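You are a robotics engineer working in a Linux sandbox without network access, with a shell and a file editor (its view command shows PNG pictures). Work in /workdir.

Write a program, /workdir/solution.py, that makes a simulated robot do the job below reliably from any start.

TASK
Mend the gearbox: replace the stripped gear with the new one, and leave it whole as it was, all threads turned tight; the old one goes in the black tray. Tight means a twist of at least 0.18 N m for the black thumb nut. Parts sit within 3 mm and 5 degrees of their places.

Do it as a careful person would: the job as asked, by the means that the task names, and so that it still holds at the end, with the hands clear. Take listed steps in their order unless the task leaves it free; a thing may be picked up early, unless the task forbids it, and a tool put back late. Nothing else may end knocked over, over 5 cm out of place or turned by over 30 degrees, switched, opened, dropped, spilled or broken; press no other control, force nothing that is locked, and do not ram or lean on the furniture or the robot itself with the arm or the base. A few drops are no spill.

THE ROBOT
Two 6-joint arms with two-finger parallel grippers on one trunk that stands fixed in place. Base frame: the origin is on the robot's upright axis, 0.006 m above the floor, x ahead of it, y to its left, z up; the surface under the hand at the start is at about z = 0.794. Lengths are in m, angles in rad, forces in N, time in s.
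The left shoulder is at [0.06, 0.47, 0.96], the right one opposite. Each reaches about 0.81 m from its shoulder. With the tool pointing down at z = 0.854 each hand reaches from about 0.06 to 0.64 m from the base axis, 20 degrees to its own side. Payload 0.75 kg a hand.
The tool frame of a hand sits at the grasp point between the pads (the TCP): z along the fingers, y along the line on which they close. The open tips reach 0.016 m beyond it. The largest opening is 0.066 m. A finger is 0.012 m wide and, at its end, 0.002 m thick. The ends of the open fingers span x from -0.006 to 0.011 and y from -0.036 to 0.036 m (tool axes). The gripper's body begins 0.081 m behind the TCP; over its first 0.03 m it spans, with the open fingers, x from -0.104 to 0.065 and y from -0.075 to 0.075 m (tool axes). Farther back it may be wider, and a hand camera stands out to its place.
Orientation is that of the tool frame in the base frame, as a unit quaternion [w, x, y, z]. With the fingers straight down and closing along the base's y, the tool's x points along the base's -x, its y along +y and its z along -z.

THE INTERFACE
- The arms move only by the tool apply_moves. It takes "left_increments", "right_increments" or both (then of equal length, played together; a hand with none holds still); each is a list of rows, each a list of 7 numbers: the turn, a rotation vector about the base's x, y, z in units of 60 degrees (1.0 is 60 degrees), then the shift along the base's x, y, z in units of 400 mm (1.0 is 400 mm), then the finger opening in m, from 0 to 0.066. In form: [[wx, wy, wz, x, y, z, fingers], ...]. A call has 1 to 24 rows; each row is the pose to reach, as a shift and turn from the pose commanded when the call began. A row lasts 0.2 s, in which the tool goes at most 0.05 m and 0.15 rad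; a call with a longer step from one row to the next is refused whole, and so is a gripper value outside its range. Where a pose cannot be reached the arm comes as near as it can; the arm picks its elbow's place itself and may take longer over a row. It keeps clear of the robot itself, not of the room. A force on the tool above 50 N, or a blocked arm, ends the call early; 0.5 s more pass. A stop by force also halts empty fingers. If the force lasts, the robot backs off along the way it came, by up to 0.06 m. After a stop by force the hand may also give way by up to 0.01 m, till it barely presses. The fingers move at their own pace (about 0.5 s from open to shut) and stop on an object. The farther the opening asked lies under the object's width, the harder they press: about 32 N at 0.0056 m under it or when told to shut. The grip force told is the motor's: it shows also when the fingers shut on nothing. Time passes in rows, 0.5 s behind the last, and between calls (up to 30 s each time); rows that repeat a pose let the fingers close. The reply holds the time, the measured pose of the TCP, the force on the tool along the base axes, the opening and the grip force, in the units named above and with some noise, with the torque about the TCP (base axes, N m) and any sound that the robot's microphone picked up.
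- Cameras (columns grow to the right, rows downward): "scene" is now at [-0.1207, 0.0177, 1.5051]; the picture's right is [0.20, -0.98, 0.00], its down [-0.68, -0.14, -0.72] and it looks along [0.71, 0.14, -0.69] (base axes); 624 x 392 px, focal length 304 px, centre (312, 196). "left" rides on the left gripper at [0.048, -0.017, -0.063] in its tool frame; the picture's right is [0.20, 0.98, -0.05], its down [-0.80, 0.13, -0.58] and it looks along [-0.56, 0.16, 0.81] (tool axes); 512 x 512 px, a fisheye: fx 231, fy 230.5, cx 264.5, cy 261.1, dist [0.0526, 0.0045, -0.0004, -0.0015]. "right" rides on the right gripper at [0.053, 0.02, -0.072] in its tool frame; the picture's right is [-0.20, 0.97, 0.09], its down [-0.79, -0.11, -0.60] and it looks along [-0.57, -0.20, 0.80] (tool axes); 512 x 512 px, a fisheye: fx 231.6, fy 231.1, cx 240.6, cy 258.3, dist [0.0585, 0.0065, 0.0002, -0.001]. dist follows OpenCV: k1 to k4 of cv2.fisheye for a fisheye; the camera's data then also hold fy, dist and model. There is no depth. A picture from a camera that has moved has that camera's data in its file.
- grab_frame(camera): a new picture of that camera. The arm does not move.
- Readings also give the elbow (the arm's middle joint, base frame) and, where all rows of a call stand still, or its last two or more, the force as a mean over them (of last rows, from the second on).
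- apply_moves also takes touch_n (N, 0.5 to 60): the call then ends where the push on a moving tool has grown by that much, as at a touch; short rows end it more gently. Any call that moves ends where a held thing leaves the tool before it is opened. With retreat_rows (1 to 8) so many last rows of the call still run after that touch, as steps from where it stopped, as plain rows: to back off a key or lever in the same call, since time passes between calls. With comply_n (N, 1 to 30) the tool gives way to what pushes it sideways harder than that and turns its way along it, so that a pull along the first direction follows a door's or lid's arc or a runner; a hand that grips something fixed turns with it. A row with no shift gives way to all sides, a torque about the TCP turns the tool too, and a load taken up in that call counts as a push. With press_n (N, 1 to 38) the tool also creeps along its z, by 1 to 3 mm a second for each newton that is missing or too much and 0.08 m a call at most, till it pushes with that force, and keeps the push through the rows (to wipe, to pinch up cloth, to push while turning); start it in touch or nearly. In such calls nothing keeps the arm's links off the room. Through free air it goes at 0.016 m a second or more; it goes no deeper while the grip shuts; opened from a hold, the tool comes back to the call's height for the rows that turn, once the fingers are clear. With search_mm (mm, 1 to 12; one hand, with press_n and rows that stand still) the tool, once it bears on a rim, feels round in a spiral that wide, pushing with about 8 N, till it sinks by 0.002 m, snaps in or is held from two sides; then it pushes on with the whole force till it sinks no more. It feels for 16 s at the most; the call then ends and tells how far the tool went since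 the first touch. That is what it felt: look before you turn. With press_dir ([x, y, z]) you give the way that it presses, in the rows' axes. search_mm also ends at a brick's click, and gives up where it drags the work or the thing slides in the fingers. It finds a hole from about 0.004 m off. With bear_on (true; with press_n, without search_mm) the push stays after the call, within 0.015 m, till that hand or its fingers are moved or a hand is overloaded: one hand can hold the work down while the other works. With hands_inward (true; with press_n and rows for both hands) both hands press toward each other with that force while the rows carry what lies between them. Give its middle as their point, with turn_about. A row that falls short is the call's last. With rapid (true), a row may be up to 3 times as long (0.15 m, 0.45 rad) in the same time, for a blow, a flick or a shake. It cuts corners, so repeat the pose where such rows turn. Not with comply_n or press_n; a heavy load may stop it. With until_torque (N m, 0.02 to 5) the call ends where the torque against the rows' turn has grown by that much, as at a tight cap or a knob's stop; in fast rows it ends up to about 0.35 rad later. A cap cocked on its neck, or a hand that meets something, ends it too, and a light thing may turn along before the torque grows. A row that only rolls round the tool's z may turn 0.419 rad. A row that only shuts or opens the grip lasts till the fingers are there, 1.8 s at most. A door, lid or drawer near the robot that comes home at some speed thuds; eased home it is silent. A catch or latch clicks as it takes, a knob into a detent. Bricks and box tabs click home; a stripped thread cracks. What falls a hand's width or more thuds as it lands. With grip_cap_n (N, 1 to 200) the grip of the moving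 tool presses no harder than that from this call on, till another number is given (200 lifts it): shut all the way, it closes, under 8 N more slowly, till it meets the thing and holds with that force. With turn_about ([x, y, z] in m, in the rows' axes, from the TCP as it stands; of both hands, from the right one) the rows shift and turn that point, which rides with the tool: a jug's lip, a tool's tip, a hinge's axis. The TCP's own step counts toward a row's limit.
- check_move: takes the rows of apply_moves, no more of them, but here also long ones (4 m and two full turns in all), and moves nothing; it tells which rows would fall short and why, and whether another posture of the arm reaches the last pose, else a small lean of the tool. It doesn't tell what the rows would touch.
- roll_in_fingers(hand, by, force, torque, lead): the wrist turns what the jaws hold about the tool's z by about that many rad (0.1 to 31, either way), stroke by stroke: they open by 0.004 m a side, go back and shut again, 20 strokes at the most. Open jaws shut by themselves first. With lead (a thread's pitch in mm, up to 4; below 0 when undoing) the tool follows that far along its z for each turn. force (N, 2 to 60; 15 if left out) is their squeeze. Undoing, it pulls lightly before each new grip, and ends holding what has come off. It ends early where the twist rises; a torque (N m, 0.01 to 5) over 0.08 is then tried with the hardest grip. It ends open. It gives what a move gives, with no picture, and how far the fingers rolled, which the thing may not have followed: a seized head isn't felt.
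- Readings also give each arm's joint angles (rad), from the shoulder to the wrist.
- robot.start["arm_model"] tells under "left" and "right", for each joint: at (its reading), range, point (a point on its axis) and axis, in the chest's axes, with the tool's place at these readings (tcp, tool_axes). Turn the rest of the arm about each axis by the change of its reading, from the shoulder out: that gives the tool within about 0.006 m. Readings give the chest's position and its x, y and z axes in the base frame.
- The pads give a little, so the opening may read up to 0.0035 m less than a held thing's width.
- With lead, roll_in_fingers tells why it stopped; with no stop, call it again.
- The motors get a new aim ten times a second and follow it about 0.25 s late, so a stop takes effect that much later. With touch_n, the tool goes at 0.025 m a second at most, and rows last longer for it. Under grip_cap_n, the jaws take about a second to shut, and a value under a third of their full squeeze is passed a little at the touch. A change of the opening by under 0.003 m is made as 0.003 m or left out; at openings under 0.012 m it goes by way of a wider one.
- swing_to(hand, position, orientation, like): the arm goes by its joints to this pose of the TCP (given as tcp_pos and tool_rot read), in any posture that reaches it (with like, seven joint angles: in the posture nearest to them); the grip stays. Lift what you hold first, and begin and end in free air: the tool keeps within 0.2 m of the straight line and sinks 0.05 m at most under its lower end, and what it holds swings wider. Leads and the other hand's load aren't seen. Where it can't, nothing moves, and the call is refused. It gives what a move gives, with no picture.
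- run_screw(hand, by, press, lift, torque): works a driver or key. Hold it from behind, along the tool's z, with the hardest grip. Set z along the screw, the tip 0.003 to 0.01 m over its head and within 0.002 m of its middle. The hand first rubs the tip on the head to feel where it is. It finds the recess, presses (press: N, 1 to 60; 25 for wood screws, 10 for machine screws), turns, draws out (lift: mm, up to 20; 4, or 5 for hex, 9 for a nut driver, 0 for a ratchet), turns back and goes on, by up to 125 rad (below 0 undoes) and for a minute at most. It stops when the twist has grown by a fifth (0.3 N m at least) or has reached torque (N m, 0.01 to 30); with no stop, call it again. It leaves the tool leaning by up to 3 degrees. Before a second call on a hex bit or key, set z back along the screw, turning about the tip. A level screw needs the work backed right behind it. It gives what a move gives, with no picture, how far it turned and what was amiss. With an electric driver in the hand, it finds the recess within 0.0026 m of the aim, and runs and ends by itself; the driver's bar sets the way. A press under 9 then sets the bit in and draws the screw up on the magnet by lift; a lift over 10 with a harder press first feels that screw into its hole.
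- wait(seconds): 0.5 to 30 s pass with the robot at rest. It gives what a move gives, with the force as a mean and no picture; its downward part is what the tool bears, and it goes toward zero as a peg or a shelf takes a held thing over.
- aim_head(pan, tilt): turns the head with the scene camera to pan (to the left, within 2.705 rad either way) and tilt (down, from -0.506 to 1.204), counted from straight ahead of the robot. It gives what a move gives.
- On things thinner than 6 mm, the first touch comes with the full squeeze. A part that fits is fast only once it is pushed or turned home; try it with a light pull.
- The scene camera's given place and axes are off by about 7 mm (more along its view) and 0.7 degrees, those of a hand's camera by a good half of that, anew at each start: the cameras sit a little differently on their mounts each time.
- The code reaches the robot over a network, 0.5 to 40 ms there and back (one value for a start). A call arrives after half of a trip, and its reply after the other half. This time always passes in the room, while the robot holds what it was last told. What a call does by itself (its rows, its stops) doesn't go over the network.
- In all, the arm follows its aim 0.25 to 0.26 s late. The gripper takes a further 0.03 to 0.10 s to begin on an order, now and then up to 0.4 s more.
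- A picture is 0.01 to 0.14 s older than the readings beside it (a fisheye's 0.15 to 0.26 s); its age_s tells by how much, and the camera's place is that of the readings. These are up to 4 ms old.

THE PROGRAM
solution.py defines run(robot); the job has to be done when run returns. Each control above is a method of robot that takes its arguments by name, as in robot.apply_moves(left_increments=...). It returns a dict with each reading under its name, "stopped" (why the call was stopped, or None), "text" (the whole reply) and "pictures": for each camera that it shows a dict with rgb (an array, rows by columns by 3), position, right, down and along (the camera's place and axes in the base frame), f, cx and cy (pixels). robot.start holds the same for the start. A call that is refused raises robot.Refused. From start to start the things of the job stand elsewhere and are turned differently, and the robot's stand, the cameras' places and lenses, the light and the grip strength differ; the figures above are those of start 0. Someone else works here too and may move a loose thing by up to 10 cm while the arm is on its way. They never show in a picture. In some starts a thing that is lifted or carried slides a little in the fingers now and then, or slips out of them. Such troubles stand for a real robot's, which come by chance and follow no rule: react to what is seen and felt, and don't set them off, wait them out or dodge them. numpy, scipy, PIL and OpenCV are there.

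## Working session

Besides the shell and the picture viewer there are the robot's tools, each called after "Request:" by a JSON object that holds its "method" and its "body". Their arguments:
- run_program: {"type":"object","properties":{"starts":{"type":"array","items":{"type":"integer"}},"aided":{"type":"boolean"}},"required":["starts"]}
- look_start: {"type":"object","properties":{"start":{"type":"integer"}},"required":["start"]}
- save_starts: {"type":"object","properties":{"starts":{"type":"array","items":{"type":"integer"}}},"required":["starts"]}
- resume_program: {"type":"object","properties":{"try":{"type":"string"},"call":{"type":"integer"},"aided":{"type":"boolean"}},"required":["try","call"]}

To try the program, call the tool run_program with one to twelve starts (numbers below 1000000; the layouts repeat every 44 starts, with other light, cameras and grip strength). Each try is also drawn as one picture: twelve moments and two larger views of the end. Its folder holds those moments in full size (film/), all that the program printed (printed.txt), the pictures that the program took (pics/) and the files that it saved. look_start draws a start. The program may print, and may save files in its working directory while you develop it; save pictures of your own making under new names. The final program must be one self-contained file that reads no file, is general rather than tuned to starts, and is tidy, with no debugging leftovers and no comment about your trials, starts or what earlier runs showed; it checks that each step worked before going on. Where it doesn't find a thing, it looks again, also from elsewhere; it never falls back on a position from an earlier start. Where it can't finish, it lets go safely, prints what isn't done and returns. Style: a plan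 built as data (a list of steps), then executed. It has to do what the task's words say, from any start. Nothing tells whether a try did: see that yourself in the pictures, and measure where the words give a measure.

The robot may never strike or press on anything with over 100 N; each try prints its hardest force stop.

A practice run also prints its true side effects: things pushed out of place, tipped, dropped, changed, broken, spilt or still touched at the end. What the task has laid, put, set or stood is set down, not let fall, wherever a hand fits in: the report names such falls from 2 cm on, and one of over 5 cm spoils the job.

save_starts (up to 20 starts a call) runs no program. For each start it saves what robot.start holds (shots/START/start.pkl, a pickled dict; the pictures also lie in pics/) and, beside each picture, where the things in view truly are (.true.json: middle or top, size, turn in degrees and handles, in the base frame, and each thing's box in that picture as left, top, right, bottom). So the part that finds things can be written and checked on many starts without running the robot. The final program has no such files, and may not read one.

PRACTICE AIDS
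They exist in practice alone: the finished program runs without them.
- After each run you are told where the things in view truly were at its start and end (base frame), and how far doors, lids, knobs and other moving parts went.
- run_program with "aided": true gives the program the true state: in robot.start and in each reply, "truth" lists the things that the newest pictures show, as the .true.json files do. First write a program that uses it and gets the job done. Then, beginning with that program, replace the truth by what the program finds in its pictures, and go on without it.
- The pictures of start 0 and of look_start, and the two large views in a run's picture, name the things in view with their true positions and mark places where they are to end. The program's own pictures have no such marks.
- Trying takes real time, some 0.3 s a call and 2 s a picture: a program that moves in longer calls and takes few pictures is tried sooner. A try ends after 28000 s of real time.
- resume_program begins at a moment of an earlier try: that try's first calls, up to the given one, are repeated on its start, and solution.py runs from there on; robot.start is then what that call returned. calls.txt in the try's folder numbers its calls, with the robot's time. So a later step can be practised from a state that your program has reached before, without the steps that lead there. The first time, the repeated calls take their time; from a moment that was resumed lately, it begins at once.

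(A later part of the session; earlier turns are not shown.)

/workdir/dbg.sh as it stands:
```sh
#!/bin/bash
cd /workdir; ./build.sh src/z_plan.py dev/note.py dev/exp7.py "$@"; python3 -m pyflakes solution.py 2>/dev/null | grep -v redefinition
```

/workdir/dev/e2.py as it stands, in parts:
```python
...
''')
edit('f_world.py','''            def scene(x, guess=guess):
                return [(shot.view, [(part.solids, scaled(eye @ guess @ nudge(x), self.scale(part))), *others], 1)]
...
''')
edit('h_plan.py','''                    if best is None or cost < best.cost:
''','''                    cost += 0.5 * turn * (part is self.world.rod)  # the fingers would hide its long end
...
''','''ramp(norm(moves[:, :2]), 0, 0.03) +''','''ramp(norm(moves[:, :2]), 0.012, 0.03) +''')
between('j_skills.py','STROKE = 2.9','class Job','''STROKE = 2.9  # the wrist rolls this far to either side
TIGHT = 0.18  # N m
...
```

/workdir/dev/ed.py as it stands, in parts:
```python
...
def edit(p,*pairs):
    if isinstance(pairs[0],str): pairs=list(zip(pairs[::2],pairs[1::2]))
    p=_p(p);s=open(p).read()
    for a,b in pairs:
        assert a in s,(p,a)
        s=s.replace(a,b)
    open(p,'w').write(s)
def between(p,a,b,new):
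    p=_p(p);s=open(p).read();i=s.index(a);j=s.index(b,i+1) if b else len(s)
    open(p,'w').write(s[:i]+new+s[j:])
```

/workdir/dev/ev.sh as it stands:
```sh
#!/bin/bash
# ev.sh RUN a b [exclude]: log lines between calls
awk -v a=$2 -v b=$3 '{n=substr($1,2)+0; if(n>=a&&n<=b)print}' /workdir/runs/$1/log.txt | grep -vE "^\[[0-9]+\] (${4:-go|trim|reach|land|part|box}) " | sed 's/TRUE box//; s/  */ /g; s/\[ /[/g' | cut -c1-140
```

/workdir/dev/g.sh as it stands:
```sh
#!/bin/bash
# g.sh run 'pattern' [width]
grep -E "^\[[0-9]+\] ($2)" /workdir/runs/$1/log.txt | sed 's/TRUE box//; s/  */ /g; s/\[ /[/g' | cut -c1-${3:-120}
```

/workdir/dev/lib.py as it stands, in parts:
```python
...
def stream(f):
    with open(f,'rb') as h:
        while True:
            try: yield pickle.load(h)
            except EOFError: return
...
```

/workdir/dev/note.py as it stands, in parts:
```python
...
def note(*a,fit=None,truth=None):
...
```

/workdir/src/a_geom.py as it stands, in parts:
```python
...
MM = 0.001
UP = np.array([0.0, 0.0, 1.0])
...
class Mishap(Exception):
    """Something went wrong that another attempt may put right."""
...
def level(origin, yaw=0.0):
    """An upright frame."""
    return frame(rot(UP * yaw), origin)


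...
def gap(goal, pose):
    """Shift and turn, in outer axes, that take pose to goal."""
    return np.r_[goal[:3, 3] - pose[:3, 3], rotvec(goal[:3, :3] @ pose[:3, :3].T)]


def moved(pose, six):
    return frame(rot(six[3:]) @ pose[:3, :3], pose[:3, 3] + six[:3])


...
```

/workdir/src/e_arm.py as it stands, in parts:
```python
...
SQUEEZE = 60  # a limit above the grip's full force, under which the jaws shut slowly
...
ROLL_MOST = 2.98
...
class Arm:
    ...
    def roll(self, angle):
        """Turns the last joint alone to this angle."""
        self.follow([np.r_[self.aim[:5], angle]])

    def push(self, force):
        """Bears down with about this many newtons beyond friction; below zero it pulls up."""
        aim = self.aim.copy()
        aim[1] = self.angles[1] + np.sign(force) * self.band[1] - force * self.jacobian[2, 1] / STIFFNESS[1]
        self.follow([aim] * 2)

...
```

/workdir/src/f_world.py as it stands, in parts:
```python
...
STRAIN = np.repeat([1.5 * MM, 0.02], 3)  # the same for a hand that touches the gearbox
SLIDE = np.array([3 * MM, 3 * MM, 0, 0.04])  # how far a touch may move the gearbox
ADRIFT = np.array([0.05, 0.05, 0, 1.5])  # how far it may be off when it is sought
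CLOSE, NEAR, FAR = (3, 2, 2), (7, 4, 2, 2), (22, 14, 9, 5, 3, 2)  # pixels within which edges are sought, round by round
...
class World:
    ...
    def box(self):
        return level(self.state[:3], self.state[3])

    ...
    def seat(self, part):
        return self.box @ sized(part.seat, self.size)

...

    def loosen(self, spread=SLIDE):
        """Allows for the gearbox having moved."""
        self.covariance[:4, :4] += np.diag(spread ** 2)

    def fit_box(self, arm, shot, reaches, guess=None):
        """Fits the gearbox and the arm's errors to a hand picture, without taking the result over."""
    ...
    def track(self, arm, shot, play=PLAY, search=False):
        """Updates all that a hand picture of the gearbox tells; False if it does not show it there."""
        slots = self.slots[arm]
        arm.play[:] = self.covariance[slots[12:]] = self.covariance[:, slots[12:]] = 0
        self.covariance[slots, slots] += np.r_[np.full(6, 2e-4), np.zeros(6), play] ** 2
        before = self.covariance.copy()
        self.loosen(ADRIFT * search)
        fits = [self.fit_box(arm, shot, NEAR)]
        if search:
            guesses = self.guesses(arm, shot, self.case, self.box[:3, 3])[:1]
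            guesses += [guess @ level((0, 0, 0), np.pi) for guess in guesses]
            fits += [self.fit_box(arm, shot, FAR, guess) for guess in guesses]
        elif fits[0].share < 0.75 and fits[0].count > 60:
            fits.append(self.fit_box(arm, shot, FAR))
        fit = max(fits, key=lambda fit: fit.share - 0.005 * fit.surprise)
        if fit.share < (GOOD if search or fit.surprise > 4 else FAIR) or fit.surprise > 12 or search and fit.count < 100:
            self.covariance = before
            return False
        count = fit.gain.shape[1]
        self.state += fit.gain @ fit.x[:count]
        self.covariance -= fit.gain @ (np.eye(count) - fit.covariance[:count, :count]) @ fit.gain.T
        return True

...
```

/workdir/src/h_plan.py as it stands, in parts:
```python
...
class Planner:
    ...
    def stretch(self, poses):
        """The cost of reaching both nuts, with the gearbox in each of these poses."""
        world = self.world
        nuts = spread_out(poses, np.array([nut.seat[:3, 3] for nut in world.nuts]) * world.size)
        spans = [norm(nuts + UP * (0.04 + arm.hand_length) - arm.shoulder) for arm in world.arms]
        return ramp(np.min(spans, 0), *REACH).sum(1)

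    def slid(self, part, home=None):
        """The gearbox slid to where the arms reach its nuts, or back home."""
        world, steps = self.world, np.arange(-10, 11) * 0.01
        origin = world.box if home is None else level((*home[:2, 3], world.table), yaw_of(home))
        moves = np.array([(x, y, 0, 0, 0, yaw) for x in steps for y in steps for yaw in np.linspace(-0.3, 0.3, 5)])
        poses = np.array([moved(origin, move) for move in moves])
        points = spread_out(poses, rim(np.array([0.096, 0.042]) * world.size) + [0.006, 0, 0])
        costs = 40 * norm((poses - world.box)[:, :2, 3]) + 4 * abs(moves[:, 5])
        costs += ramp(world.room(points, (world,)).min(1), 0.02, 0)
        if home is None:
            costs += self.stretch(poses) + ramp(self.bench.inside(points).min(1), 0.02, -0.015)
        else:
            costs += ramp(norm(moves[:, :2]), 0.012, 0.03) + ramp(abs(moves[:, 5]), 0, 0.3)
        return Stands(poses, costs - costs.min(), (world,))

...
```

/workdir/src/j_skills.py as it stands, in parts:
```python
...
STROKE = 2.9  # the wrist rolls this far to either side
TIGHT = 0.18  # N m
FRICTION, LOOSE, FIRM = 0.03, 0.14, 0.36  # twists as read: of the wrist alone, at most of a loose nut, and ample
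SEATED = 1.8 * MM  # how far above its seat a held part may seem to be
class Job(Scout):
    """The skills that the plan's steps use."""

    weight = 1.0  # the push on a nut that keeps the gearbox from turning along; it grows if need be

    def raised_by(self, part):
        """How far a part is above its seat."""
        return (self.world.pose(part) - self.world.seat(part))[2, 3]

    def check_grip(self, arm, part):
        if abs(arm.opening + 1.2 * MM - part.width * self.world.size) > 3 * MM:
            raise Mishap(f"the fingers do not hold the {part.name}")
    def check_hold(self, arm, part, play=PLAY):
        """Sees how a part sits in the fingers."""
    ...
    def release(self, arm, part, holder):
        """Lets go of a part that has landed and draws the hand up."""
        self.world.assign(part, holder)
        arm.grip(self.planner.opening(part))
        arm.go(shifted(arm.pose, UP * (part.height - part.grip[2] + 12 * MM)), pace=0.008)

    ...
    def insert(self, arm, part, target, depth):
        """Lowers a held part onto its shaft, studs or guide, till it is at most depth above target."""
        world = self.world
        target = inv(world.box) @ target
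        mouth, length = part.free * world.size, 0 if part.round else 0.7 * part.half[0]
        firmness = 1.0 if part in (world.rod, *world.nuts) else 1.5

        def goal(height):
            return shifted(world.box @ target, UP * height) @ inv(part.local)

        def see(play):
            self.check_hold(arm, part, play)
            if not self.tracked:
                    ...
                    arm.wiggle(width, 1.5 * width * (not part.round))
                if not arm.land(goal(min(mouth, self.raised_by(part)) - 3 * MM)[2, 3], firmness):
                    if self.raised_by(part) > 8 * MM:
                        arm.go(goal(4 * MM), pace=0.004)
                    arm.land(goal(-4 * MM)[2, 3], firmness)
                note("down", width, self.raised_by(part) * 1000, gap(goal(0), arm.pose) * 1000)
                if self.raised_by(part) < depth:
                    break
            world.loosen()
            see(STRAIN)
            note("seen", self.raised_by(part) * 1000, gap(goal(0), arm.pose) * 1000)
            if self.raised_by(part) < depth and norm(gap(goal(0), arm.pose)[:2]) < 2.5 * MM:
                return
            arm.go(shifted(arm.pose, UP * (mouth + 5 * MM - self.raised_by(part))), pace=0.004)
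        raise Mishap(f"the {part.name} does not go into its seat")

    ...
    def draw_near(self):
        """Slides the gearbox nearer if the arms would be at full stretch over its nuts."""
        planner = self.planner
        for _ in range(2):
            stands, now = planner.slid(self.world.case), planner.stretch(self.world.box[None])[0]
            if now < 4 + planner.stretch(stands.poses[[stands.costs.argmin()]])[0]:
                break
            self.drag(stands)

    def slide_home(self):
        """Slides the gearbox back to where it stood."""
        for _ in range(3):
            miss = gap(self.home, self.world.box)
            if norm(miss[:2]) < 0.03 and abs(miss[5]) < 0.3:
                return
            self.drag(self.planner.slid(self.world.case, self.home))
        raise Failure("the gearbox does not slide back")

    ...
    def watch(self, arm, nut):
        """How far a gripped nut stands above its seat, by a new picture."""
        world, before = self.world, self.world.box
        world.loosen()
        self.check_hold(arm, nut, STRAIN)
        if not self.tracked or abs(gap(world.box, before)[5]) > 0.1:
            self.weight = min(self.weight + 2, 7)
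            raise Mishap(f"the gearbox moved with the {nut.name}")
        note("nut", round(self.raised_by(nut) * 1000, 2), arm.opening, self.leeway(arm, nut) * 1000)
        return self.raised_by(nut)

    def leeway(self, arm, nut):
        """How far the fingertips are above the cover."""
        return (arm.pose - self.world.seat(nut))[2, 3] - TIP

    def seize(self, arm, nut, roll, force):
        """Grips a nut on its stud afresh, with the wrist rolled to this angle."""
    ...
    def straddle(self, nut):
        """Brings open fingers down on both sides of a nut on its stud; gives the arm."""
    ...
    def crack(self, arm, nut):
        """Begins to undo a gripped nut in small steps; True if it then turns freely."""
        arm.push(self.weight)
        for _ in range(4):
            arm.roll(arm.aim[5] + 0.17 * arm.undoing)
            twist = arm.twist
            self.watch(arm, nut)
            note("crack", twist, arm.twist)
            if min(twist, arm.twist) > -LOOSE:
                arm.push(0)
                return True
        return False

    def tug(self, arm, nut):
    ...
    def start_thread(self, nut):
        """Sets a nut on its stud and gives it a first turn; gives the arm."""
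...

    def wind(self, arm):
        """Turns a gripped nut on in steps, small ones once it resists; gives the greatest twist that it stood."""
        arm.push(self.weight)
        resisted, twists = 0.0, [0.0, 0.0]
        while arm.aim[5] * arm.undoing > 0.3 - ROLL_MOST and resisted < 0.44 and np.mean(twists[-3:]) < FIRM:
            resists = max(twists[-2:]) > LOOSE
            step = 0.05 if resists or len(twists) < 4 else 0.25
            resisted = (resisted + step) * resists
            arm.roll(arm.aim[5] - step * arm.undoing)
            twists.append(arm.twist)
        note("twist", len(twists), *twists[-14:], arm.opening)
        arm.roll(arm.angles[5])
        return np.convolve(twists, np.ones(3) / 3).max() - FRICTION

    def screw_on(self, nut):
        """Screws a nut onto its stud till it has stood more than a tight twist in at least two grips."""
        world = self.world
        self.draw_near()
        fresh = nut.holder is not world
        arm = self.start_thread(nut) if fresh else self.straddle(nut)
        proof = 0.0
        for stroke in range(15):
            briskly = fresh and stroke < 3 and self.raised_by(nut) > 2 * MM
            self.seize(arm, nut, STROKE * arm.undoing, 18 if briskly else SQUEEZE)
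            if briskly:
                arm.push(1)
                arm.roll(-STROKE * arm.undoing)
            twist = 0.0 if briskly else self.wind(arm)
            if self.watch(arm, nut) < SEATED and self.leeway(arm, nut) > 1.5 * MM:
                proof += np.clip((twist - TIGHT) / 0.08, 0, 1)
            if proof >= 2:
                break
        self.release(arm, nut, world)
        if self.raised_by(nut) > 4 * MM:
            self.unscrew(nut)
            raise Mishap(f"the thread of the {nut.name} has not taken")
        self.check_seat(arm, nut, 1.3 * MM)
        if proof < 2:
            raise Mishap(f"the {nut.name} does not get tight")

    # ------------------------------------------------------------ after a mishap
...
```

```bash
cd /workdir/dev && for r in 025_start141 025_start143 025_start145 025_start146 025_start147 025_start149 023_start140 023_start135; do echo $r; ./g.sh $r 'twist' 220 | awk '{m=0; for(i=4;i<NF;i++) if($i>m)m=$i; if(m>0.13){s=$1; for(i=NF-10;i<NF;i++) if(i>3) s=s" "$i; print s}}'; done; cat > /tmp/nz.py <<'E'
import sys;sys.path.insert(0,'/workdir/dev')
from lib import *
C=list(stream('/workdir/runs/025_start141/calls.pkl'))
import collections
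D=collections.defaultdict(list)
for n,k,a,r in C:
    if k=='grab_frame':continue
    if 200<n<320 or 800<n<1000: D[k].append(r['right_moment']+r['right_contact_force'])
for k,v in D.items():print(k,len(v),np.round(np.std(v,0),3).tolist())
print(C[-1][3]['text'])
E
python /tmp/nz.py
```

```text
025_start141
[770] 0.12 0.24 0.27 0.26 0.32 0.28 0.3 0.35 0.38 0.41
[784] 0.0 0.0 0.3 0.39 0.32 0.41
[999] 0.15 0.22 0.22 0.24 0.29 0.31 0.32 0.36 0.33 0.4
[1018] 0.0 0.0 0.33 0.34 0.28 0.28 0.38 0.41 0.44
025_start143
[817] 0.0 0.01 0.01 0.14 0.29 0.37 0.37 0.29 0.23 0.27
[833] 0.0 0.0 0.26 0.32 0.26 0.34 0.42 0.49
[995] 0.04 0.03 0.05 0.07 0.23 0.22 0.28 0.29 0.33 0.31
[1012] 0.0 0.0 0.35 0.31 0.26 0.34 0.38 0.39
025_start145
[860] 0.0 -0.03 0.07 0.04 0.0 0.11 0.27 0.4 0.34 0.36
[876] 0.0 0.0 0.36 0.43 0.45
[1060] 0.04 0.18 0.23 0.27 0.29 0.33 0.32 0.37 0.38 0.39
[1075] 0.0 0.0 0.38 0.42 0.48
025_start146
[780] -0.02 0.06 0.03 0.04 0.1 0.29 0.27 0.34 0.41 0.44
[798] 0.0 0.0 0.42 0.49 0.55
[978] 0.0 0.05 0.18 0.16 0.21 0.25 0.29 0.3 0.39 0.44
[995] 0.0 0.0 0.24 0.29 0.34 0.35 0.37 0.36
025_start147
[878] 0.28 0.35 0.36 0.32 0.28 0.29 0.22 0.31 0.36 0.38
[899] 0.0 0.0 0.25 0.28 0.38 0.39 0.41
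[1186] 0.24 0.25 0.31 0.34 0.37 0.32 0.37 0.36 0.28 0.22
[1210] 0.0 0.36 0.35 0.31 0.3 0.25 0.22 0.29 0.37 0.47
025_start149
[802] 0.09 0.12 0.21 0.27 0.29 0.23 0.32 0.35 0.37 0.42
[824] 0.0 0.0 0.19 0.26 0.3 0.31 0.37 0.35 0.36
[1109] 0.18 0.17 0.24 0.27 0.32 0.32 0.32 0.34 0.25 0.21
[1132] 0.0 0.0 0.22 0.3 0.28 0.36 0.38 0.38
023_start140
[753] 0.0 0.0 0.13 0.2 0.2 0.28 0.33 0.35 0.38 0.4
[772] 0.0 0.0 0.43 0.38 0.29
[786] 0.0 0.0 0.42 0.41 0.5
[965] 0.0 0.0 0.08 0.12 0.3 0.33 0.34 0.35 0.39
[977] 0.0 0.0 0.44 0.42 0.51
023_start135
[867] 0.21 0.18 0.25 0.29 0.27 0.31 0.29 0.29 0.31 0.33
[889] 0.29 0.26 0.24 0.19 0.18 0.23 0.29 0.33 0.35 0.3
[1204] 0.21 0.19 0.19 0.19 0.21 0.26 0.26 0.25 0.34 0.29
[1226] 0.26 0.26 0.2 0.14 0.27 0.33 0.36 0.34 0.34 0.37
apply_moves 252 [0.02, 0.02, 0.022, 0.565, 0.58, 0.661]
wait 35 [0.019, 0.017, 0.021, 0.456, 0.535, 0.563]
t: 1186.3
left_tcp_pos: [0.2322, 0.4164, 1.1839]
left_tool_rot: [0.132, 0.151, 0.979, -0.02]
left_contact_force: [3.3, -0.4, 4.6]
left_mean force: [3.06, -0.28, 3.42]
left_moment: [-0.08, 0.0, -0.02]
left_opening: 0.037
left_grip_force: 0.1
left_joint angles: [0.298, -0.658, 0.0, 1.733, 0.003, 1.799, -0.009]
left_elbow: [-0.0698, 0.51, 1.234]
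right_tcp_pos: [0.2357, -0.4172, 1.1824]
right_tool_rot: [0.128, -0.143, 0.981, 0.019]
right_contact_force: [1.3, 1.0, -0.2]
right_mean force: [1.31, 0.44, 1.33]
right_moment: [0.04, 0.04, -0.02]
right_opening: 0.0659
right_grip_force: 0.0
right_joint angles: [0.291, -0.646, 0.0, 1.731, 0.0, 1.798, 0.0]
right_elbow: [-0.068, -0.5079, 1.2351]
chest position: [0.0001, 0.0001, 0.9599]
chest axes: [[1.0, 0.0, 0.0], [0.0, 1.0, 0.0], [0.0, 0.0, 1.0]]
head pan, tilt: [0.002, 0.949]
```

```bash
cd /workdir/dev
cat > /tmp/nz.py <<'E'
import sys;sys.path.insert(0,'/workdir/dev')
from lib import *
run,side=sys.argv[1:3];rng=list(map(int,sys.argv[3:]))
for n,k,a,r in stream(f'/workdir/runs/{run}/calls.pkl'):
    if k!='grab_frame' and any(x<=n<=y for x,y in zip(rng[::2],rng[1::2])):
        print(n,k[:4],np.round(np.array(r[side+'_tcp_pos'])*1e3,1),r[side+'_contact_force'],r[side+'_moment'][2],r[side+'_joint angles'][6],r[side+'_opening'],r[side+'_grip_force'])
E
./ev.sh 025_start142 930 983; python /tmp/nz.py 025_start142 left 933 944 1068 1082
```

```text
[944] twist 28 0.06 0.05 0.03 0.06 0.17 0.21 0.23 0.23 0.26 0.24 0.17 0.21 0.08 0.26 0.0216
[947] hold 0.0216 [-1.5 -0.2 21.6] [2. 23.1 -0. ] False
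[947] MISHAP the gearbox moved with the first nut
[949] letgo first nut 0.0216 True [428.9 -75.1 846.7]
[956] merits [357.1 271.5 242.9 253. ]
[960] look True
[980] twist 12 0.0 0.0 0.29 0.21 0.24 0.26 0.23 0.22 0.27 0.27 0.33 0.25 0.0216
[983] hold 0.0216 [-0.2 -0.2 22.2] [-0.1 25.7 0. ] False
[983] MISHAP the gearbox moved with the first nut
933 appl [ 232.3  415.9 1188.4] [0.8, -0.3, 3.1] 0.04 -0.03 0.0292 0.1
934 appl [ 232.3  415.9 1188.4] [0.3, -0.9, 2.0] 0.02 -0.03 0.0292 0.0
935 appl [ 232.3  415.9 1188.4] [0.2, -1.1, 1.0] 0.05 -0.03 0.0292 0.1
936 appl [ 232.3  415.9 1188.4] [1.0, -0.7, 1.9] 0.02 -0.03 0.0292 0.1
937 appl [ 232.3  415.9 1188.4] [0.2, -0.7, 1.3] 0.03 -0.03 0.0292 0.0
938 appl [ 232.3  415.9 1188.4] [1.2, -0.9, 1.5] 0.04 -0.03 0.0292 0.1
939 appl [ 232.3  415.9 1188.4] [0.4, -1.4, 0.7] 0.01 -0.03 0.0292 0.1
940 appl [ 232.3  415.9 1188.4] [0.6, -0.5, 1.9] 0.03 -0.03 0.0292 0.1
941 appl [ 232.3  415.9 1188.4] [0.8, -0.8, 1.8] 0.03 -0.03 0.0292 0.0
942 appl [ 232.3  415.9 1188.4] [0.6, -0.7, 1.9] 0.04 -0.03 0.0292 0.1
943 appl [ 232.3  415.9 1188.4] [1.1, -1.3, 1.7] 0.04 -0.03 0.0292 0.0
944 appl [ 232.3  415.9 1188.4] [1.1, -0.5, 1.4] 0.05 -0.03 0.0292 0.2
1068 appl [ 232.3  415.9 1188.3] [0.3, -0.5, 0.6] 0.03 -0.03 0.0292 0.0
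1069 appl [ 232.3  415.9 1188.3] [0.2, -0.7, 1.7] 0.06 -0.03 0.0292 0.0
1070 appl [ 232.3  415.9 1188.3] [0.0, 0.2, 1.9] 0.03 -0.03 0.0292 0.0
1071 appl [ 232.3  415.9 1188.3] [0.2, -0.8, 1.6] 0.03 -0.03 0.0292 0.0
1072 appl [ 232.3  415.9 1188.3] [-0.1, -0.4, 0.8] 0.03 -0.03 0.0292 0.0
1073 appl [ 232.3  415.9 1188.3] [1.2, 0.0, 1.9] 0.05 -0.03 0.0292 0.1
1074 appl [ 232.3  415.9 1188.3] [0.2, -1.2, 1.2] 0.05 -0.03 0.0292 0.0
1075 appl [ 232.3  415.9 1188.3] [0.9, -1.5, 1.6] 0.06 -0.03 0.0292 0.0
1076 appl [ 232.3  415.9 1188.3] [0.7, -1.4, 2.7] 0.0 -0.03 0.0292 0.1
1077 appl [ 232.3  415.9 1188.3] [0.5, -1.0, 1.2] 0.01 -0.03 0.0292 0.1
1078 appl [ 232.3  415.9 1188.3] [0.2, -0.7, 1.5] 0.01 -0.03 0.0292 0.1
1079 appl [ 232.3  415.9 1188.3] [0.0, 0.4, 1.7] 0.01 -0.03 0.0292 0.0
1080 appl [ 232.3  415.9 1188.3] [-0.5, -0.8, 1.5] 0.03 -0.03 0.0292 0.0
1081 appl [ 232.3  415.9 1188.3] [0.3, -1.6, 2.2] 0.04 -0.03 0.0292 0.2
1082 appl [ 232.3  415.9 1188.3] [0.5, -0.8, 1.6] 0.06 -0.03 0.0292 0.0
```

```bash
cd /workdir/dev && python /tmp/nz.py 025_start142 right 933 944 1068 1082; ./ev.sh 025_start142 944 961 'go|trim|reach|land|part' | cut -c1-110;  ./ev.sh 025_start142 983 983 'go|trim|reach|land|part'; ./ev.sh 025_start148 1014 1014 'go|trim|reach|land|part'
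```

```text
933 appl [427.2 -80.  865.4] [0.9, 3.6, 11.3] 0.03 0.463 0.0216 33.1
934 appl [427.1 -79.7 865.3] [1.8, 3.0, 8.0] 0.06 0.712 0.0216 32.8
935 appl [427.3 -79.8 865.3] [1.1, 2.1, 7.1] 0.17 0.956 0.0216 33.0
936 appl [427.4 -79.8 865.3] [2.9, 3.5, 8.4] 0.21 1.0 0.0216 33.1
937 appl [427.6 -79.7 865.2] [0.4, 1.0, 12.3] 0.23 1.054 0.0216 32.4
938 appl [427.6 -80.3 865.2] [3.7, 3.2, 9.6] 0.23 1.103 0.0216 33.0
939 appl [427.6 -80.2 865.1] [5.4, 6.7, 12.6] 0.26 1.147 0.0216 32.8
940 appl [427.7 -80.1 865. ] [4.6, 5.6, 12.0] 0.24 1.197 0.0216 33.0
941 appl [427.6 -80.4 865.1] [-3.8, -3.7, 6.0] 0.17 1.251 0.0216 33.3
942 appl [427.4 -80.4 865. ] [2.1, 3.5, 10.4] 0.21 1.3 0.0216 32.9
943 appl [427.4 -81.1 865. ] [-4.5, -3.9, 4.3] 0.08 1.361 0.0216 32.9
944 appl [427.8 -80.9 864.8] [3.9, 5.6, 12.3] 0.26 1.403 0.0216 33.6
1068 appl [432.5 -72.3 861.3] [3.5, 2.6, 12.6] 0.1 -2.875 0.0405 0.1
1069 appl [435.1 -68.9 865.2] [-2.3, -2.2, -3.3] 0.0 -2.876 0.0408 0.1
1070 appl [434.6 -69.9 866.6] [-5.8, -5.7, -1.5] 0.02 -2.878 0.0408 0.1
1071 appl [434.1 -70.3 866.9] [-3.0, -2.7, -0.1] -0.02 -2.878 0.0216 32.5
1072 appl [434.3 -70.5 866.8] [-4.5, -5.2, 22.1] 0.01 -2.876 0.0216 32.7
1073 appl [434.4 -70.4 866.6] [-7.2, -8.3, 20.2] 0.21 -2.852 0.0216 32.8
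1074 appl [435.1 -70.  866.4] [-7.0, -8.2, 19.4] 0.21 -2.791 0.0216 33.2
1075 appl [435.1 -70.  866.1] [-4.1, -6.0, 19.8] 0.35 -2.752 0.0216 32.3
1076 appl [435.3 -69.5 865.9] [-7.1, -8.9, 19.3] 0.27 -2.702 0.0216 33.4
1077 appl [435.2 -69.3 865.8] [-3.8, -5.2, 19.0] 0.34 -2.66 0.0216 32.7
1078 appl [435.6 -68.9 865.7] [-6.5, -8.6, 19.9] 0.34 -2.604 0.0216 33.0
1079 appl [435.6 -68.5 865.4] [0.2, -1.9, 20.9] 0.29 -2.555 0.0216 33.6
1080 appl [435.6 -68.4 865.4] [-5.0, -5.8, 17.6] 0.31 -2.508 0.0216 33.1
1081 appl [435.5 -68.3 865.4] [-5.5, -6.3, 17.6] 0.36 -2.454 0.0216 33.5
1082 appl [435.5 -68.3 865.3] [-0.6, -0.4, 21.9] 0.39 -2.41 0.0216 32.8
[944] twist 28 0.06 0.05 0.03 0.06 0.17 0.21 0.23 0.23 0.26 0.24 0.17 0.21 0.08 0.26 0.0216
[947] box right 7 372 0.09 1.6 [0.5 0.1 -0. -5.4 -0. ]
[947] box right 22 366 0.57 5.9 [-5.2 8.8 0. -191.2 -0. ]
[947] hold 0.0216 [-1.5 -0.2 21.6] [2. 23.1 -0. ] False
[947] MISHAP the gearbox moved with the first nut
[949] letgo first nut 0.0216 True [428.9 -75.1 846.7]
[956] box right 7 262 0.18 0.3 [-3.9 5.2 0. -51.2 -0.1]
[956] merits [357.1 271.5 242.9 253. ]
[956] box right 22 296 0.93 0.8 [-10.4 16.3 0. -306. 0.1]
[956] box right 22 276 0.8 2.1 [-10.5 16.2 0. 2834. 0. ]
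[960] box right 7 313 0.97 1.3 [0.5 -0.2 -0.1 -0.2 0.1]
[960] look True
[983] box right 7 230 0.16 4.2 [-4.1 3. 0. -58.8 0. ]
[983] box right 22 215 0.23 5.6 [-8.4 2. 0.1 -66.8 0. ]
[983] hold 0.0216 [-0.2 -0.2 22.2] [-0.1 25.7 0. ] False
[983] MISHAP the gearbox moved with the first nut
[1014] box left 7 374 0.1 1.4 [0.8 -3.4 0. 6.3 -0. ]
[1014] box left 22 283 0.98 8.9 [-14.5 -6.9 0. -280.6 -0. ]
[1014] hold 0.0257 [1.1 -0. 20.7] [-0.7 27.7 0. ] True
[1014] MISHAP the gearbox moved with the first nut
```

```bash
cd /workdir/dev && for r in ../runs/02[2-5]_start*; do r=$(basename $r); echo -n "$r run:"; ./g.sh $r 'twist' 220 | awk '{m=0;s=0; for(i=4;i<NF;i++){s+=$i; if($i>m)m=$i}; if(m<0.14&&NF>15) printf " %.2f/%.2f", s/(NF-4), m}'; echo -n "  crack:"; ./g.sh $r crack | awk '{printf " %s,%s",$3,$4}'; echo; done; cat ed.py
```

```text
022_start0 run: 0.02/0.06 0.03/0.08 0.03/0.08 0.02/0.05 0.02/0.05 0.02/0.05 0.03/0.06  crack: -0.1,-0.04 -0.03,-0.03
022_start22 run:  crack: -0.05,-0.06 -0.01,0.02
022_start35 run: 0.02/0.05 0.02/0.05 0.03/0.06 0.03/0.07 0.03/0.09 0.04/0.12 0.05/0.12 0.03/0.10  crack: -0.02,-0.04 0.0,-0.04
022_start4 run:  crack: -0.04,-0.01 -0.03,-0.04
022_start6 run:  crack: -0.08,-0.09 -0.04,-0.05
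022_start7 run: 0.02/0.07 0.03/0.09 0.03/0.05 0.03/0.06  crack: -0.07,-0.01 -0.03,-0.02
023_start133 run: 0.06/0.11 0.03/0.06 0.05/0.09 0.03/0.09  crack: -0.02,-0.02 0.0,0.0 -0.02,-0.01
023_start134 run:  crack: -0.02,-0.01 -0.01,-0.03
023_start135 run: 0.02/0.06 0.01/0.08 0.01/0.05 0.02/0.04 0.04/0.07 0.02/0.07 0.02/0.07  crack: -0.04,-0.03 -0.01,-0.03
023_start136 run:  crack: -0.06,-0.01 -0.02,0.0
023_start137 run: 0.03/0.08 0.02/0.06 0.03/0.07 0.03/0.06 0.03/0.10  crack: 0.0,-0.04 -0.02,-0.04
023_start138 run: 0.02/0.05 0.02/0.09 0.01/0.05 0.01/0.05 0.02/0.07 0.01/0.05  crack: -0.08,-0.02 0.03,-0.04
023_start140 run: 0.03/0.08 0.02/0.11 0.00/0.07 -0.00/0.06  crack: -0.09,-0.03 -0.09,-0.08
023_start154 run: 0.03/0.07 0.04/0.08 0.03/0.07  crack: -0.14,-0.07 -0.07,-0.04 -0.05,-0.04
024_start140 run:  crack:
025_start141 run: 0.01/0.07 0.02/0.09 0.01/0.04 0.02/0.08 0.00/0.05  crack: -0.08,-0.06 -0.03,-0.06
025_start142 run: 0.02/0.05 0.01/0.05  crack: -0.03,-0.02 0.0,0.01
025_start143 run: 0.03/0.08 0.02/0.05  crack: -0.04,-0.02 -0.05,-0.05
025_start145 run: 0.02/0.05 0.02/0.06 0.02/0.05 0.03/0.09  crack: -0.07,-0.06 -0.06,-0.05
025_start146 run: 0.04/0.06 0.02/0.05 0.01/0.05 0.01/0.05  crack: -0.06,-0.02 -0.06,-0.01
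025_start147 run: 0.02/0.05 0.01/0.05 0.01/0.04 0.01/0.07 0.01/0.05 0.02/0.06 0.02/0.07  crack: -0.01,-0.01 -0.05,0.0
025_start148 run: 0.02/0.04 0.03/0.06 0.00/0.06  crack: -0.06,-0.03 -0.1,-0.05
025_start149 run: 0.04/0.08 0.03/0.07 0.04/0.09 0.03/0.08 0.02/0.07 0.03/0.08 0.02/0.04  crack: -0.1,-0.08 -0.01,-0.03
import os
def _p(p): return '/workdir/'+p if os.path.exists('/workdir/'+p) else '/workdir/src/'+p
def edit(p,*pairs):
    if isinstance(pairs[0],str): pairs=list(zip(pairs[::2],pairs[1::2]))
    p=_p(p);s=open(p).read()
    for a,b in pairs:
        assert a in s,(p,a)
        s=s.replace(a,b)
    open(p,'w').write(s)
def between(p,a,b,new):
    p=_p(p);s=open(p).read();i=s.index(a);j=s.index(b,i+1) if b else len(s)
    open(p,'w').write(s[:i]+new+s[j:])
```

```bash
cd /workdir && cp -r src src_bak8 && cat > /tmp/e.py <<'E'
import sys;sys.path.insert(0,'/workdir/dev')
from ed import *
edit('f_world.py','''    def loosen(self, spread=SLIDE):
        """Allows for the gearbox having moved."""
        self.covariance[:4, :4] += np.diag(spread ** 2)
''','''    def loosen(self, spread=SLIDE, pivot=None):
        """Allows for the gearbox having moved, and for its having swung round a pivot."""
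        self.covariance[:4, :4] += np.diag(spread ** 2)
        if pivot is not None:
            swing = SWING * np.r_[np.cross(UP, self.state[:3] - pivot), 1]
            self.covariance[:4, :4] += np.outer(swing, swing)
''','''ADRIFT = np.array(''','''SWING = 0.1  # how far a nut may take it round
ADRIFT = np.array(''','''        elif fits[0].share < 0.75 and fits[0].count > 60:
            fits.append(self.fit_box(arm, shot, FAR))
''','''        elif fits[0].count > 60:
            sway = self.covariance[:4, 3] / np.sqrt(self.covariance[3, 3])
            for times in (0, 1, -1, 2, -2, 3, -3) if sway[3] > SWING else (0,):
                if fits[-1].share < 0.75:
                    guess = self.state[:4] + times * sway
                    fits.append(self.fit_box(arm, shot, FAR, level(guess[:3], guess[3])))
''')
edit('j_skills.py','''    weight = 1.0  # the push on a nut''','''    weight = 5.0  # the push on a nut''',
'''FRICTION, LOOSE, FIRM = 0.03, 0.14, 0.36''','''FRICTION, LOOSE, FIRM = 0.03, 0.125, 0.36''',
'''        world.loosen()
        self.check_hold(arm, nut, STRAIN)
        if not self.tracked or abs(gap(world.box, before)[5]) > 0.1:
            self.weight = min(self.weight + 2, 7)
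            raise Mishap(f"the gearbox moved with the {nut.name}")
        note("nut", round(self.raised_by(nut) * 1000, 2), arm.opening, self.leeway(arm, nut) * 1000)
''','''        world.loosen(pivot=world.seat(nut)[:3, 3])
        self.check_hold(arm, nut, STRAIN)
        if not self.tracked:
            raise Mishap(f"the gearbox moved with the {nut.name}")
        note("nut", round(self.raised_by(nut) * 1000, 2), arm.opening, self.leeway(arm, nut) * 1000, gap(world.box, before)[5])
''','''        arm.push(self.weight)
        for _ in range(4):
            arm.roll(arm.aim[5] + 0.17 * arm.undoing)
            twist = arm.twist
            self.watch(arm, nut)
            note("crack", twist, arm.twist)
            if min(twist, arm.twist) > -LOOSE:
                arm.push(0)
                return True
        return False
''','''        arm.push(self.weight - 3)
        for _ in range(4):
            arm.roll(arm.aim[5] + 0.17 * arm.undoing)
            twist = arm.twist
            if self.swung(arm, nut):
                break
            note("crack", twist, arm.twist)
            if min(twist, arm.twist) > -LOOSE:
                arm.push(0)
                return True
        return False
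''','''    def leeway(self, arm, nut):''','''    def swung(self, arm, nut):
        """Whether the gearbox has turned along with a nut. If so, the hand bears down harder from now on."""
        before = self.world.box
        self.watch(arm, nut)
        swung = abs(gap(self.world.box, before)[5]) > 0.05
        self.weight = min(self.weight + 4 * swung, 13)
        return swung

    def leeway(self, arm, nut):''')
between('j_skills.py','    def wind(self, arm):','        self.release(arm, nut, world)\n        if self.raised_by(nut) > 4','''    def wind(self, arm):
        """Turns a gripped nut on in steps; True if it resists before the wrist's range is used up."""
        arm.push(1)
        while arm.aim[5] * arm.undoing > 0.7 - ROLL_MOST:
            arm.roll(arm.aim[5] - 0.2 * arm.undoing)
            if arm.twist > LOOSE:
                return True
        return False

    def tighten(self, arm, nut):
        """Bears down on a gripped nut and twists it till it is firm or the gearbox gives; gives the twist it stood."""
        self.watch(arm, nut)
        arm.push(self.weight)
        twists = []
        for step in range(1, 10):
            arm.roll(arm.aim[5] - 0.05 * arm.undoing)
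            twists.append(arm.twist)
            mean = sum(twists[-3:]) / 3
            if mean > FIRM or step % 3 == 0 and (mean < LOOSE or self.swung(arm, nut)):
                break
        note("twist", self.weight, *twists, arm.opening)
        arm.roll(arm.angles[5])
        arm.push(1)
        return np.convolve(twists, np.ones(3) / 3).max() - FRICTION

    def screw_on(self, nut):
        """Screws a nut onto its stud till it has stood more than a tight twist in at least two grips."""
        world = self.world
        self.draw_near()
        fresh = nut.holder is not world
        arm = self.start_thread(nut) if fresh else self.straddle(nut)
        proof = twist = 0.0
        for stroke in range(18):
            briskly = fresh and stroke < 3 and self.raised_by(nut) > 2 * MM
            self.seize(arm, nut, STROKE * arm.undoing, 18 if briskly else SQUEEZE)
            if briskly:
                arm.push(1)
                arm.roll(-STROKE * arm.undoing)
            elif twist > LOOSE or self.wind(arm):
                twist = self.tighten(arm, nut)
            if self.watch(arm, nut) < SEATED and self.leeway(arm, nut) > 1.5 * MM:
                proof += np.clip((twist - TIGHT) / 0.11, 0, 1)
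            if proof > 1.5:
                break
''')
edit('j_skills.py','''        if proof < 2:
''','''        if proof <= 1.5:
''','''        world, before = self.world, self.world.box
        world.loosen(pivot''','''        world = self.world
        before = world.box  # note
        world.loosen(pivot''',
'''        """Slides the gearbox nearer if the arms would be at full stretch over its nuts."""
        planner = self.planner
        for _ in range(2):
            stands, now = planner.slid(self.world.case), planner.stretch(self.world.box[None])[0]
            if now < 4 + planner.stretch(stands.poses[[stands.costs.argmin()]])[0]:
                break
''','''        """Slides the gearbox if the arms would be at full stretch over its nuts, or if it has turned far."""
        planner = self.planner
        for _ in range(2):
            stands, now = planner.slid(self.home, True), planner.stretch(self.world.box[None])[0]
            askew = abs(gap(self.home, self.world.box)[5]) > 0.42
            if not askew and now < 4 + planner.stretch(stands.poses[[stands.costs.argmin()]])[0]:
                break
''','self.planner.slid(self.world.case, self.home)','self.planner.slid(self.home, False)')
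edit('h_plan.py','''    def slid(self, part, home=None):
        """The gearbox slid to where the arms reach its nuts, or back home."""''','''    def slid(self, home, working):
        """The gearbox slid back home or, while working, to a place near it where the arms reach its nuts."""''',
'origin = world.box if home is None else level(','origin = level(','        if home is None:\n','        if working:\n')
E
python /tmp/e.py && ./dbg.sh; echo "025_start142 12" > dev/resume.txt; grep -n "^763\|^ *763" runs/025_start142/calls.txt | head -2; cd dev; ./ev.sh 025_start147 640 720 | grep -B6 -A8 MISHAP | head -40;  ./g.sh 025_start147 'MISHAP|REPLY|CHECK'; ./g.sh 025_start149 'MISHAP|REPLY'; ./g.sh 025_start143 'nut|seated' | tail -22
```

```text
763:763 963.0 s wait
[644] look True
[644] seated cover [-0.6 -0.7 -0. -3. 1.8 -3.3]
[645] CHECKPOINT 12 call 645 t 795.2 cpu 30
[645] choice first nut left 4.75 [0. 0. 0.] [310.7 86.9 854.8]
[650] look True
[650] merits [172.1 143.4 76.8 76.2]
[650] MISHAP the first nut is not where it was
[656] merits [349.8 240.5 204.7 205.5]
[659] merits [169.9 82.8 114. 100.8]
[659] found first nut [260.3 36.2 797.6]
[659] choice first nut left 13.64 [0. 0. 0.] [311.3 86.3 854.8]
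[659] relay first nut right 13.49 [0. 0. 0.] [267.7 -17.7 799.8]
[665] look True
[673] look True
[682] hold 0.0249 [1. 0.1 22. ] [-0.3 30.5 0. ] True
[48] CHECKPOINT 1 call 48 t 83.2 cpu 8
[144] CHECKPOINT 2 call 144 t 205.8 cpu 12
[265] CHECKPOINT 3 call 265 t 367.7 cpu 16
[294] CHECKPOINT 4 call 294 t 402.1 cpu 18
[327] CHECKPOINT 5 call 327 t 445.6 cpu 20
[359] CHECKPOINT 6 call 359 t 482.8 cpu 21
[397] CHECKPOINT 7 call 397 t 523.4 cpu 22
[451] CHECKPOINT 8 call 451 t 579.5 cpu 23
[510] CHECKPOINT 9 call 510 t 648.1 cpu 25
[569] CHECKPOINT 10 call 569 t 712.3 cpu 27
[576] CHECKPOINT 11 call 576 t 720.6 cpu 28
[645] CHECKPOINT 12 call 645 t 795.2 cpu 30
[650] MISHAP the first nut is not where it was
[908] CHECKPOINT 13 call 908 t 1075.8 cpu 37
[956] MISHAP the fingers do not hold the second nut
[1219] CHECKPOINT 14 call 1219 t 1376.8 cpu 42
[1249] CHECKPOINT 15 call 1249 t 1414.7 cpu 44
[1255] CHECKPOINT 16 call 1255 t 1419.7 cpu 44
[1257] CHECKPOINT 17 call 1257 t 1424.8 cpu 44
[838] MISHAP the second nut is not where it was
[246] nut 15.18 0.0231 20.93
[484] seated new gear [0.3 -0.1 -0.2 0.6 -0. 0. ]
[541] seated green gear [0.4 -0.1 -0.6 -3.8 -0.3 0. ]
[618] seated rod [-0.6 -0.5 -0.4 -1.2 1. -3.1]
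[672] seated cover [-0.4 -0.2 -0. -0.8 2.3 3.1]
[720] nut 4.51 0.0229 7.82
[729] nut 3.75 0.0231 7.84
[738] nut 2.58 0.0233 7.23
[749] nut 1.92 0.0231 5.03
[783] nut 1.23 0.0231 7.96
[820] nut 0.29 0.0229 6.9
[836] nut 0.21 0.0229 5.85
[841] seated first nut [-0.1 0.3 0. 2.6 -0.5 0. ]
[884] nut 4.41 0.0229 8.49
[895] nut 3.35 0.0233 8.27
[910] nut 2.8 0.0231 10.87
[922] nut 1.59 0.0233 6.15
[958] nut 0.46 0.0229 0.39
[998] nut -0.34 0.0229 6.07
[1015] nut 0.31 0.0229 8.94
[1020] seated second nut [0.1 0.1 -0.2 -0.2 -1.3 -0. ]
[1077] seated rod [-0.1 -0.2 0.1 1.2 1.4 -17. ]
```

Request:
{"method": "resume_program", "body": {"try": "025_start142", "call": 763}}

```text
start 142: the program ran to its end; ended at 1554 s after 549 calls; force stops 1, the hardest at 50 N; side effects: none; picture: runs/026_start142/film.png
truly, at the start (base frame, m): gearbox middle [0.431, -0.034, 0.825], turned -148.0 degrees; blue gear middle [0.464, -0.021, 0.819], turned -148.0 degrees; new gear middle [0.456, 0.2, 0.81], turned 109.0 degrees; green gear middle [0.42, -0.048, 0.832], turned -148.0 degrees; orange pusher rod middle [0.383, -0.054, 0.835], turned -148.0 degrees; red gearbox cover middle [0.431, -0.034, 0.843], turned -148.0 degrees; black thumb nut middle [0.472, 0.012, 0.853], turned 18.0 degrees; black thumb nut middle [0.393, -0.079, 0.853], turned 20.0 degrees; stripped gear middle [0.442, -0.034, 0.825], turned -148.0 degrees; black tray top [0.419, -0.279, 0.801], turned -110.0 degrees; black tray middle [0.419, -0.279, 0.809], turned -110.0 degrees; white spares tray middle [0.46, 0.181, 0.803], turned -111.0 degrees; dart magazine middle [0.671, -0.217, 0.812], turned -101.0 degrees; gearbox leaflet middle [0.464, 0.473, 0.93], turned -98.0 degrees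; upper feed lip middle [0.734, -0.229, 0.82], turned to -0.0 degrees (shut 0.0, open 10.0); left flywheel middle [0.63, -0.468, 0.846], turned to 0.0 degrees (shut 0.0, open 360.0)
truly, at the end (base frame, m): gearbox middle [0.413, -0.136, 0.825], turned -160.0 degrees; blue gear middle [0.448, -0.13, 0.819], turned -160.0 degrees; new gear middle [0.424, -0.138, 0.825], turned -95.0 degrees; green gear middle [0.4, -0.147, 0.832], turned -171.0 degrees; orange pusher rod middle [0.367, -0.143, 0.835], turned -160.0 degrees; red gearbox cover middle [0.414, -0.136, 0.843], turned -160.0 degrees; black thumb nut middle [0.463, -0.1, 0.852], turned 85.0 degrees; black thumb nut middle [0.467, -0.186, 0.804], turned 73.0 degrees; stripped gear middle [0.414, -0.282, 0.81], turned -147.0 degrees; black tray top [0.42, -0.279, 0.801], turned -110.0 degrees; gearbox leaflet middle [0.464, 0.473, 0.93], turned -98.0 degrees
truly, parts that move: upper feed lip turns from 0 (shut) to 10 (open) degrees: -0 at the start, -0 to -0 on the way, -0 at the end; left flywheel turns from 0 (shut) to 360 (open) degrees: 0 at the start, 0 to 0 on the way, 0 at the end; charge current dial turns from 0 (shut) to 250 (open) degrees: 3.1 at the start, 3.1 to 3.1 on the way, 3.1 at the end; right flywheel turns from 0 (shut) to 360 (open) degrees: 0 at the start, 0 to 0 on the way, 0 at the end; magazine follower slides from 0 (shut) to 66 (open) mm: -0 at the start, -0 to -0 on the way, -0 at the end
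screw on the first nut: the fingers do not hold the first nut
screw on the first nut: the fingers do not hold the first nut
screw on the first nut: the fingers do not get round the first nut
screw on the first nut: stopped in row 3 (right hand): the force on the tool passed its limit at 50 N (the readings are from after the stop); the commanded pose is now the measured one
screw on the first nut: the fingers do not hold the first nut
screw on the first nut: the fingers do not get round the first nut
FAILED 12 it went wrong 6 times
```

```bash
cd /workdir/dev; ./g.sh 026_start142 'MISHAP|twist|nut|drag |dragged|blocked|letgo' 130| head -50
```

```text
[801] nut 3.83 0.0216 6.94 -0.0098
[811] nut 2.31 0.0221 6.86 -0.0053
[825] nut 1.77 0.0219 5.14 -0.0036
[869] nut 1.35 0.0216 6.1 -0.0054
[885] MISHAP the fingers do not hold the first nut
[887] letgo first nut 0.0 True [423. -79. 848.1]
[895] drag right 0.35 [0. 0. 3.1] [-10.5 -28.9 0. 0. 0. -120.7]
[917] dragged [-0.5 -4. 0.1 0. 0. -18.9]
[962] nut 0.21 0.0216 7.6 -0.0094
[1003] nut -1.2 0.0216 1.92 -0.009
[1009] nut -0.26 0.0216 2.33 -0.0551
[1009] twist 9.0 0.22 0.25 0.3 0.0216
[1013] nut -0.27 0.0216 2.18 -0.0013
[1025] nut -0.08 0.0216 5.85 0.0059
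[1031] nut -0.06 0.0216 4.56 -0.0079
[1036] nut 0.79 0.0216 4.32 -0.0516
[1036] twist 13.0 0.14 0.22 0.27 0.32 0.31 0.27 0.0216
[1040] nut 1.42 0.0216 4.21 -0.0022
[1051] nut -0.31 0.0219 7.44 -0.005
[1055] twist 13.0 0.09 0.06 0.15 0.0219
[1059] nut 7.49 0.0219 1.65 0.0063
[1072] MISHAP the fingers do not hold the first nut
[1074] letgo first nut 0.0 True [441. -74.9 854.1]
[1102] nut 10.65 0.0219 4.62 -0.17
[1108] nut 8.89 0.0219 1.96 -0.0036
[1113] nut 7.86 0.0219 1.49 -0.0007
[1118] nut 6.14 0.0219 1.22 -0.12
[1118] twist 13 0.15 0.17 0.15 0.21 0.26 0.31 0.36 0.31 0.41 0.0219
[1122] nut 5.23 0.0219 1.26 -0.005
[1135] nut 0.47 0.0216 9.22 0.0024
[1141] nut 0.01 0.0216 6.18 0.0022
[1146] nut -0.22 0.0216 3.1 -0.0043
[1151] nut -0.15 0.0216 1.92 -0.0019
[1151] twist 13 0.22 0.22 0.25 0.19 0.13 0.14 0.18 0.22 0.25 0.0216
[1155] nut 0.18 0.0216 1.9 0.0018
[1166] nut -0.17 0.0216 4.94 0.0023
[1172] nut -0.22 0.0216 1.97 0.0027
[1177] nut 0.06 0.0216 1.66 -0.0416
[1179] twist 13 0.04 0.22 0.22 0.3 0.28 0.31 0.39 0.38 0.0216
[1183] nut 0.01 0.0216 1.71 -0.0738
[1191] blocked
[1191] MISHAP the fingers do not get round the first nut
[1198] drag right 0.4 [0. 0. 3.1] [5.9 -16.5 0. 0. 0. 630.8]
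[1226] dragged [-1. -0.2 -0. 0. 0. 17.6]
[1243] nut 8.58 0.0205 2.17 -0.15
[1249] nut 7.83 0.0205 1.75 -0.0694
[1249] twist 13 0.3 0.34 0.36 0.0205
[1253] nut 7.57 0.0205 1.69 -0.0032
[1262] nut 2.03 0.0203 12.11 -0.0011
[1264] MISHAP stopped in row 3 (right hand): the force on the tool passed its limit at 50 N (the readings are from after the stop)
```

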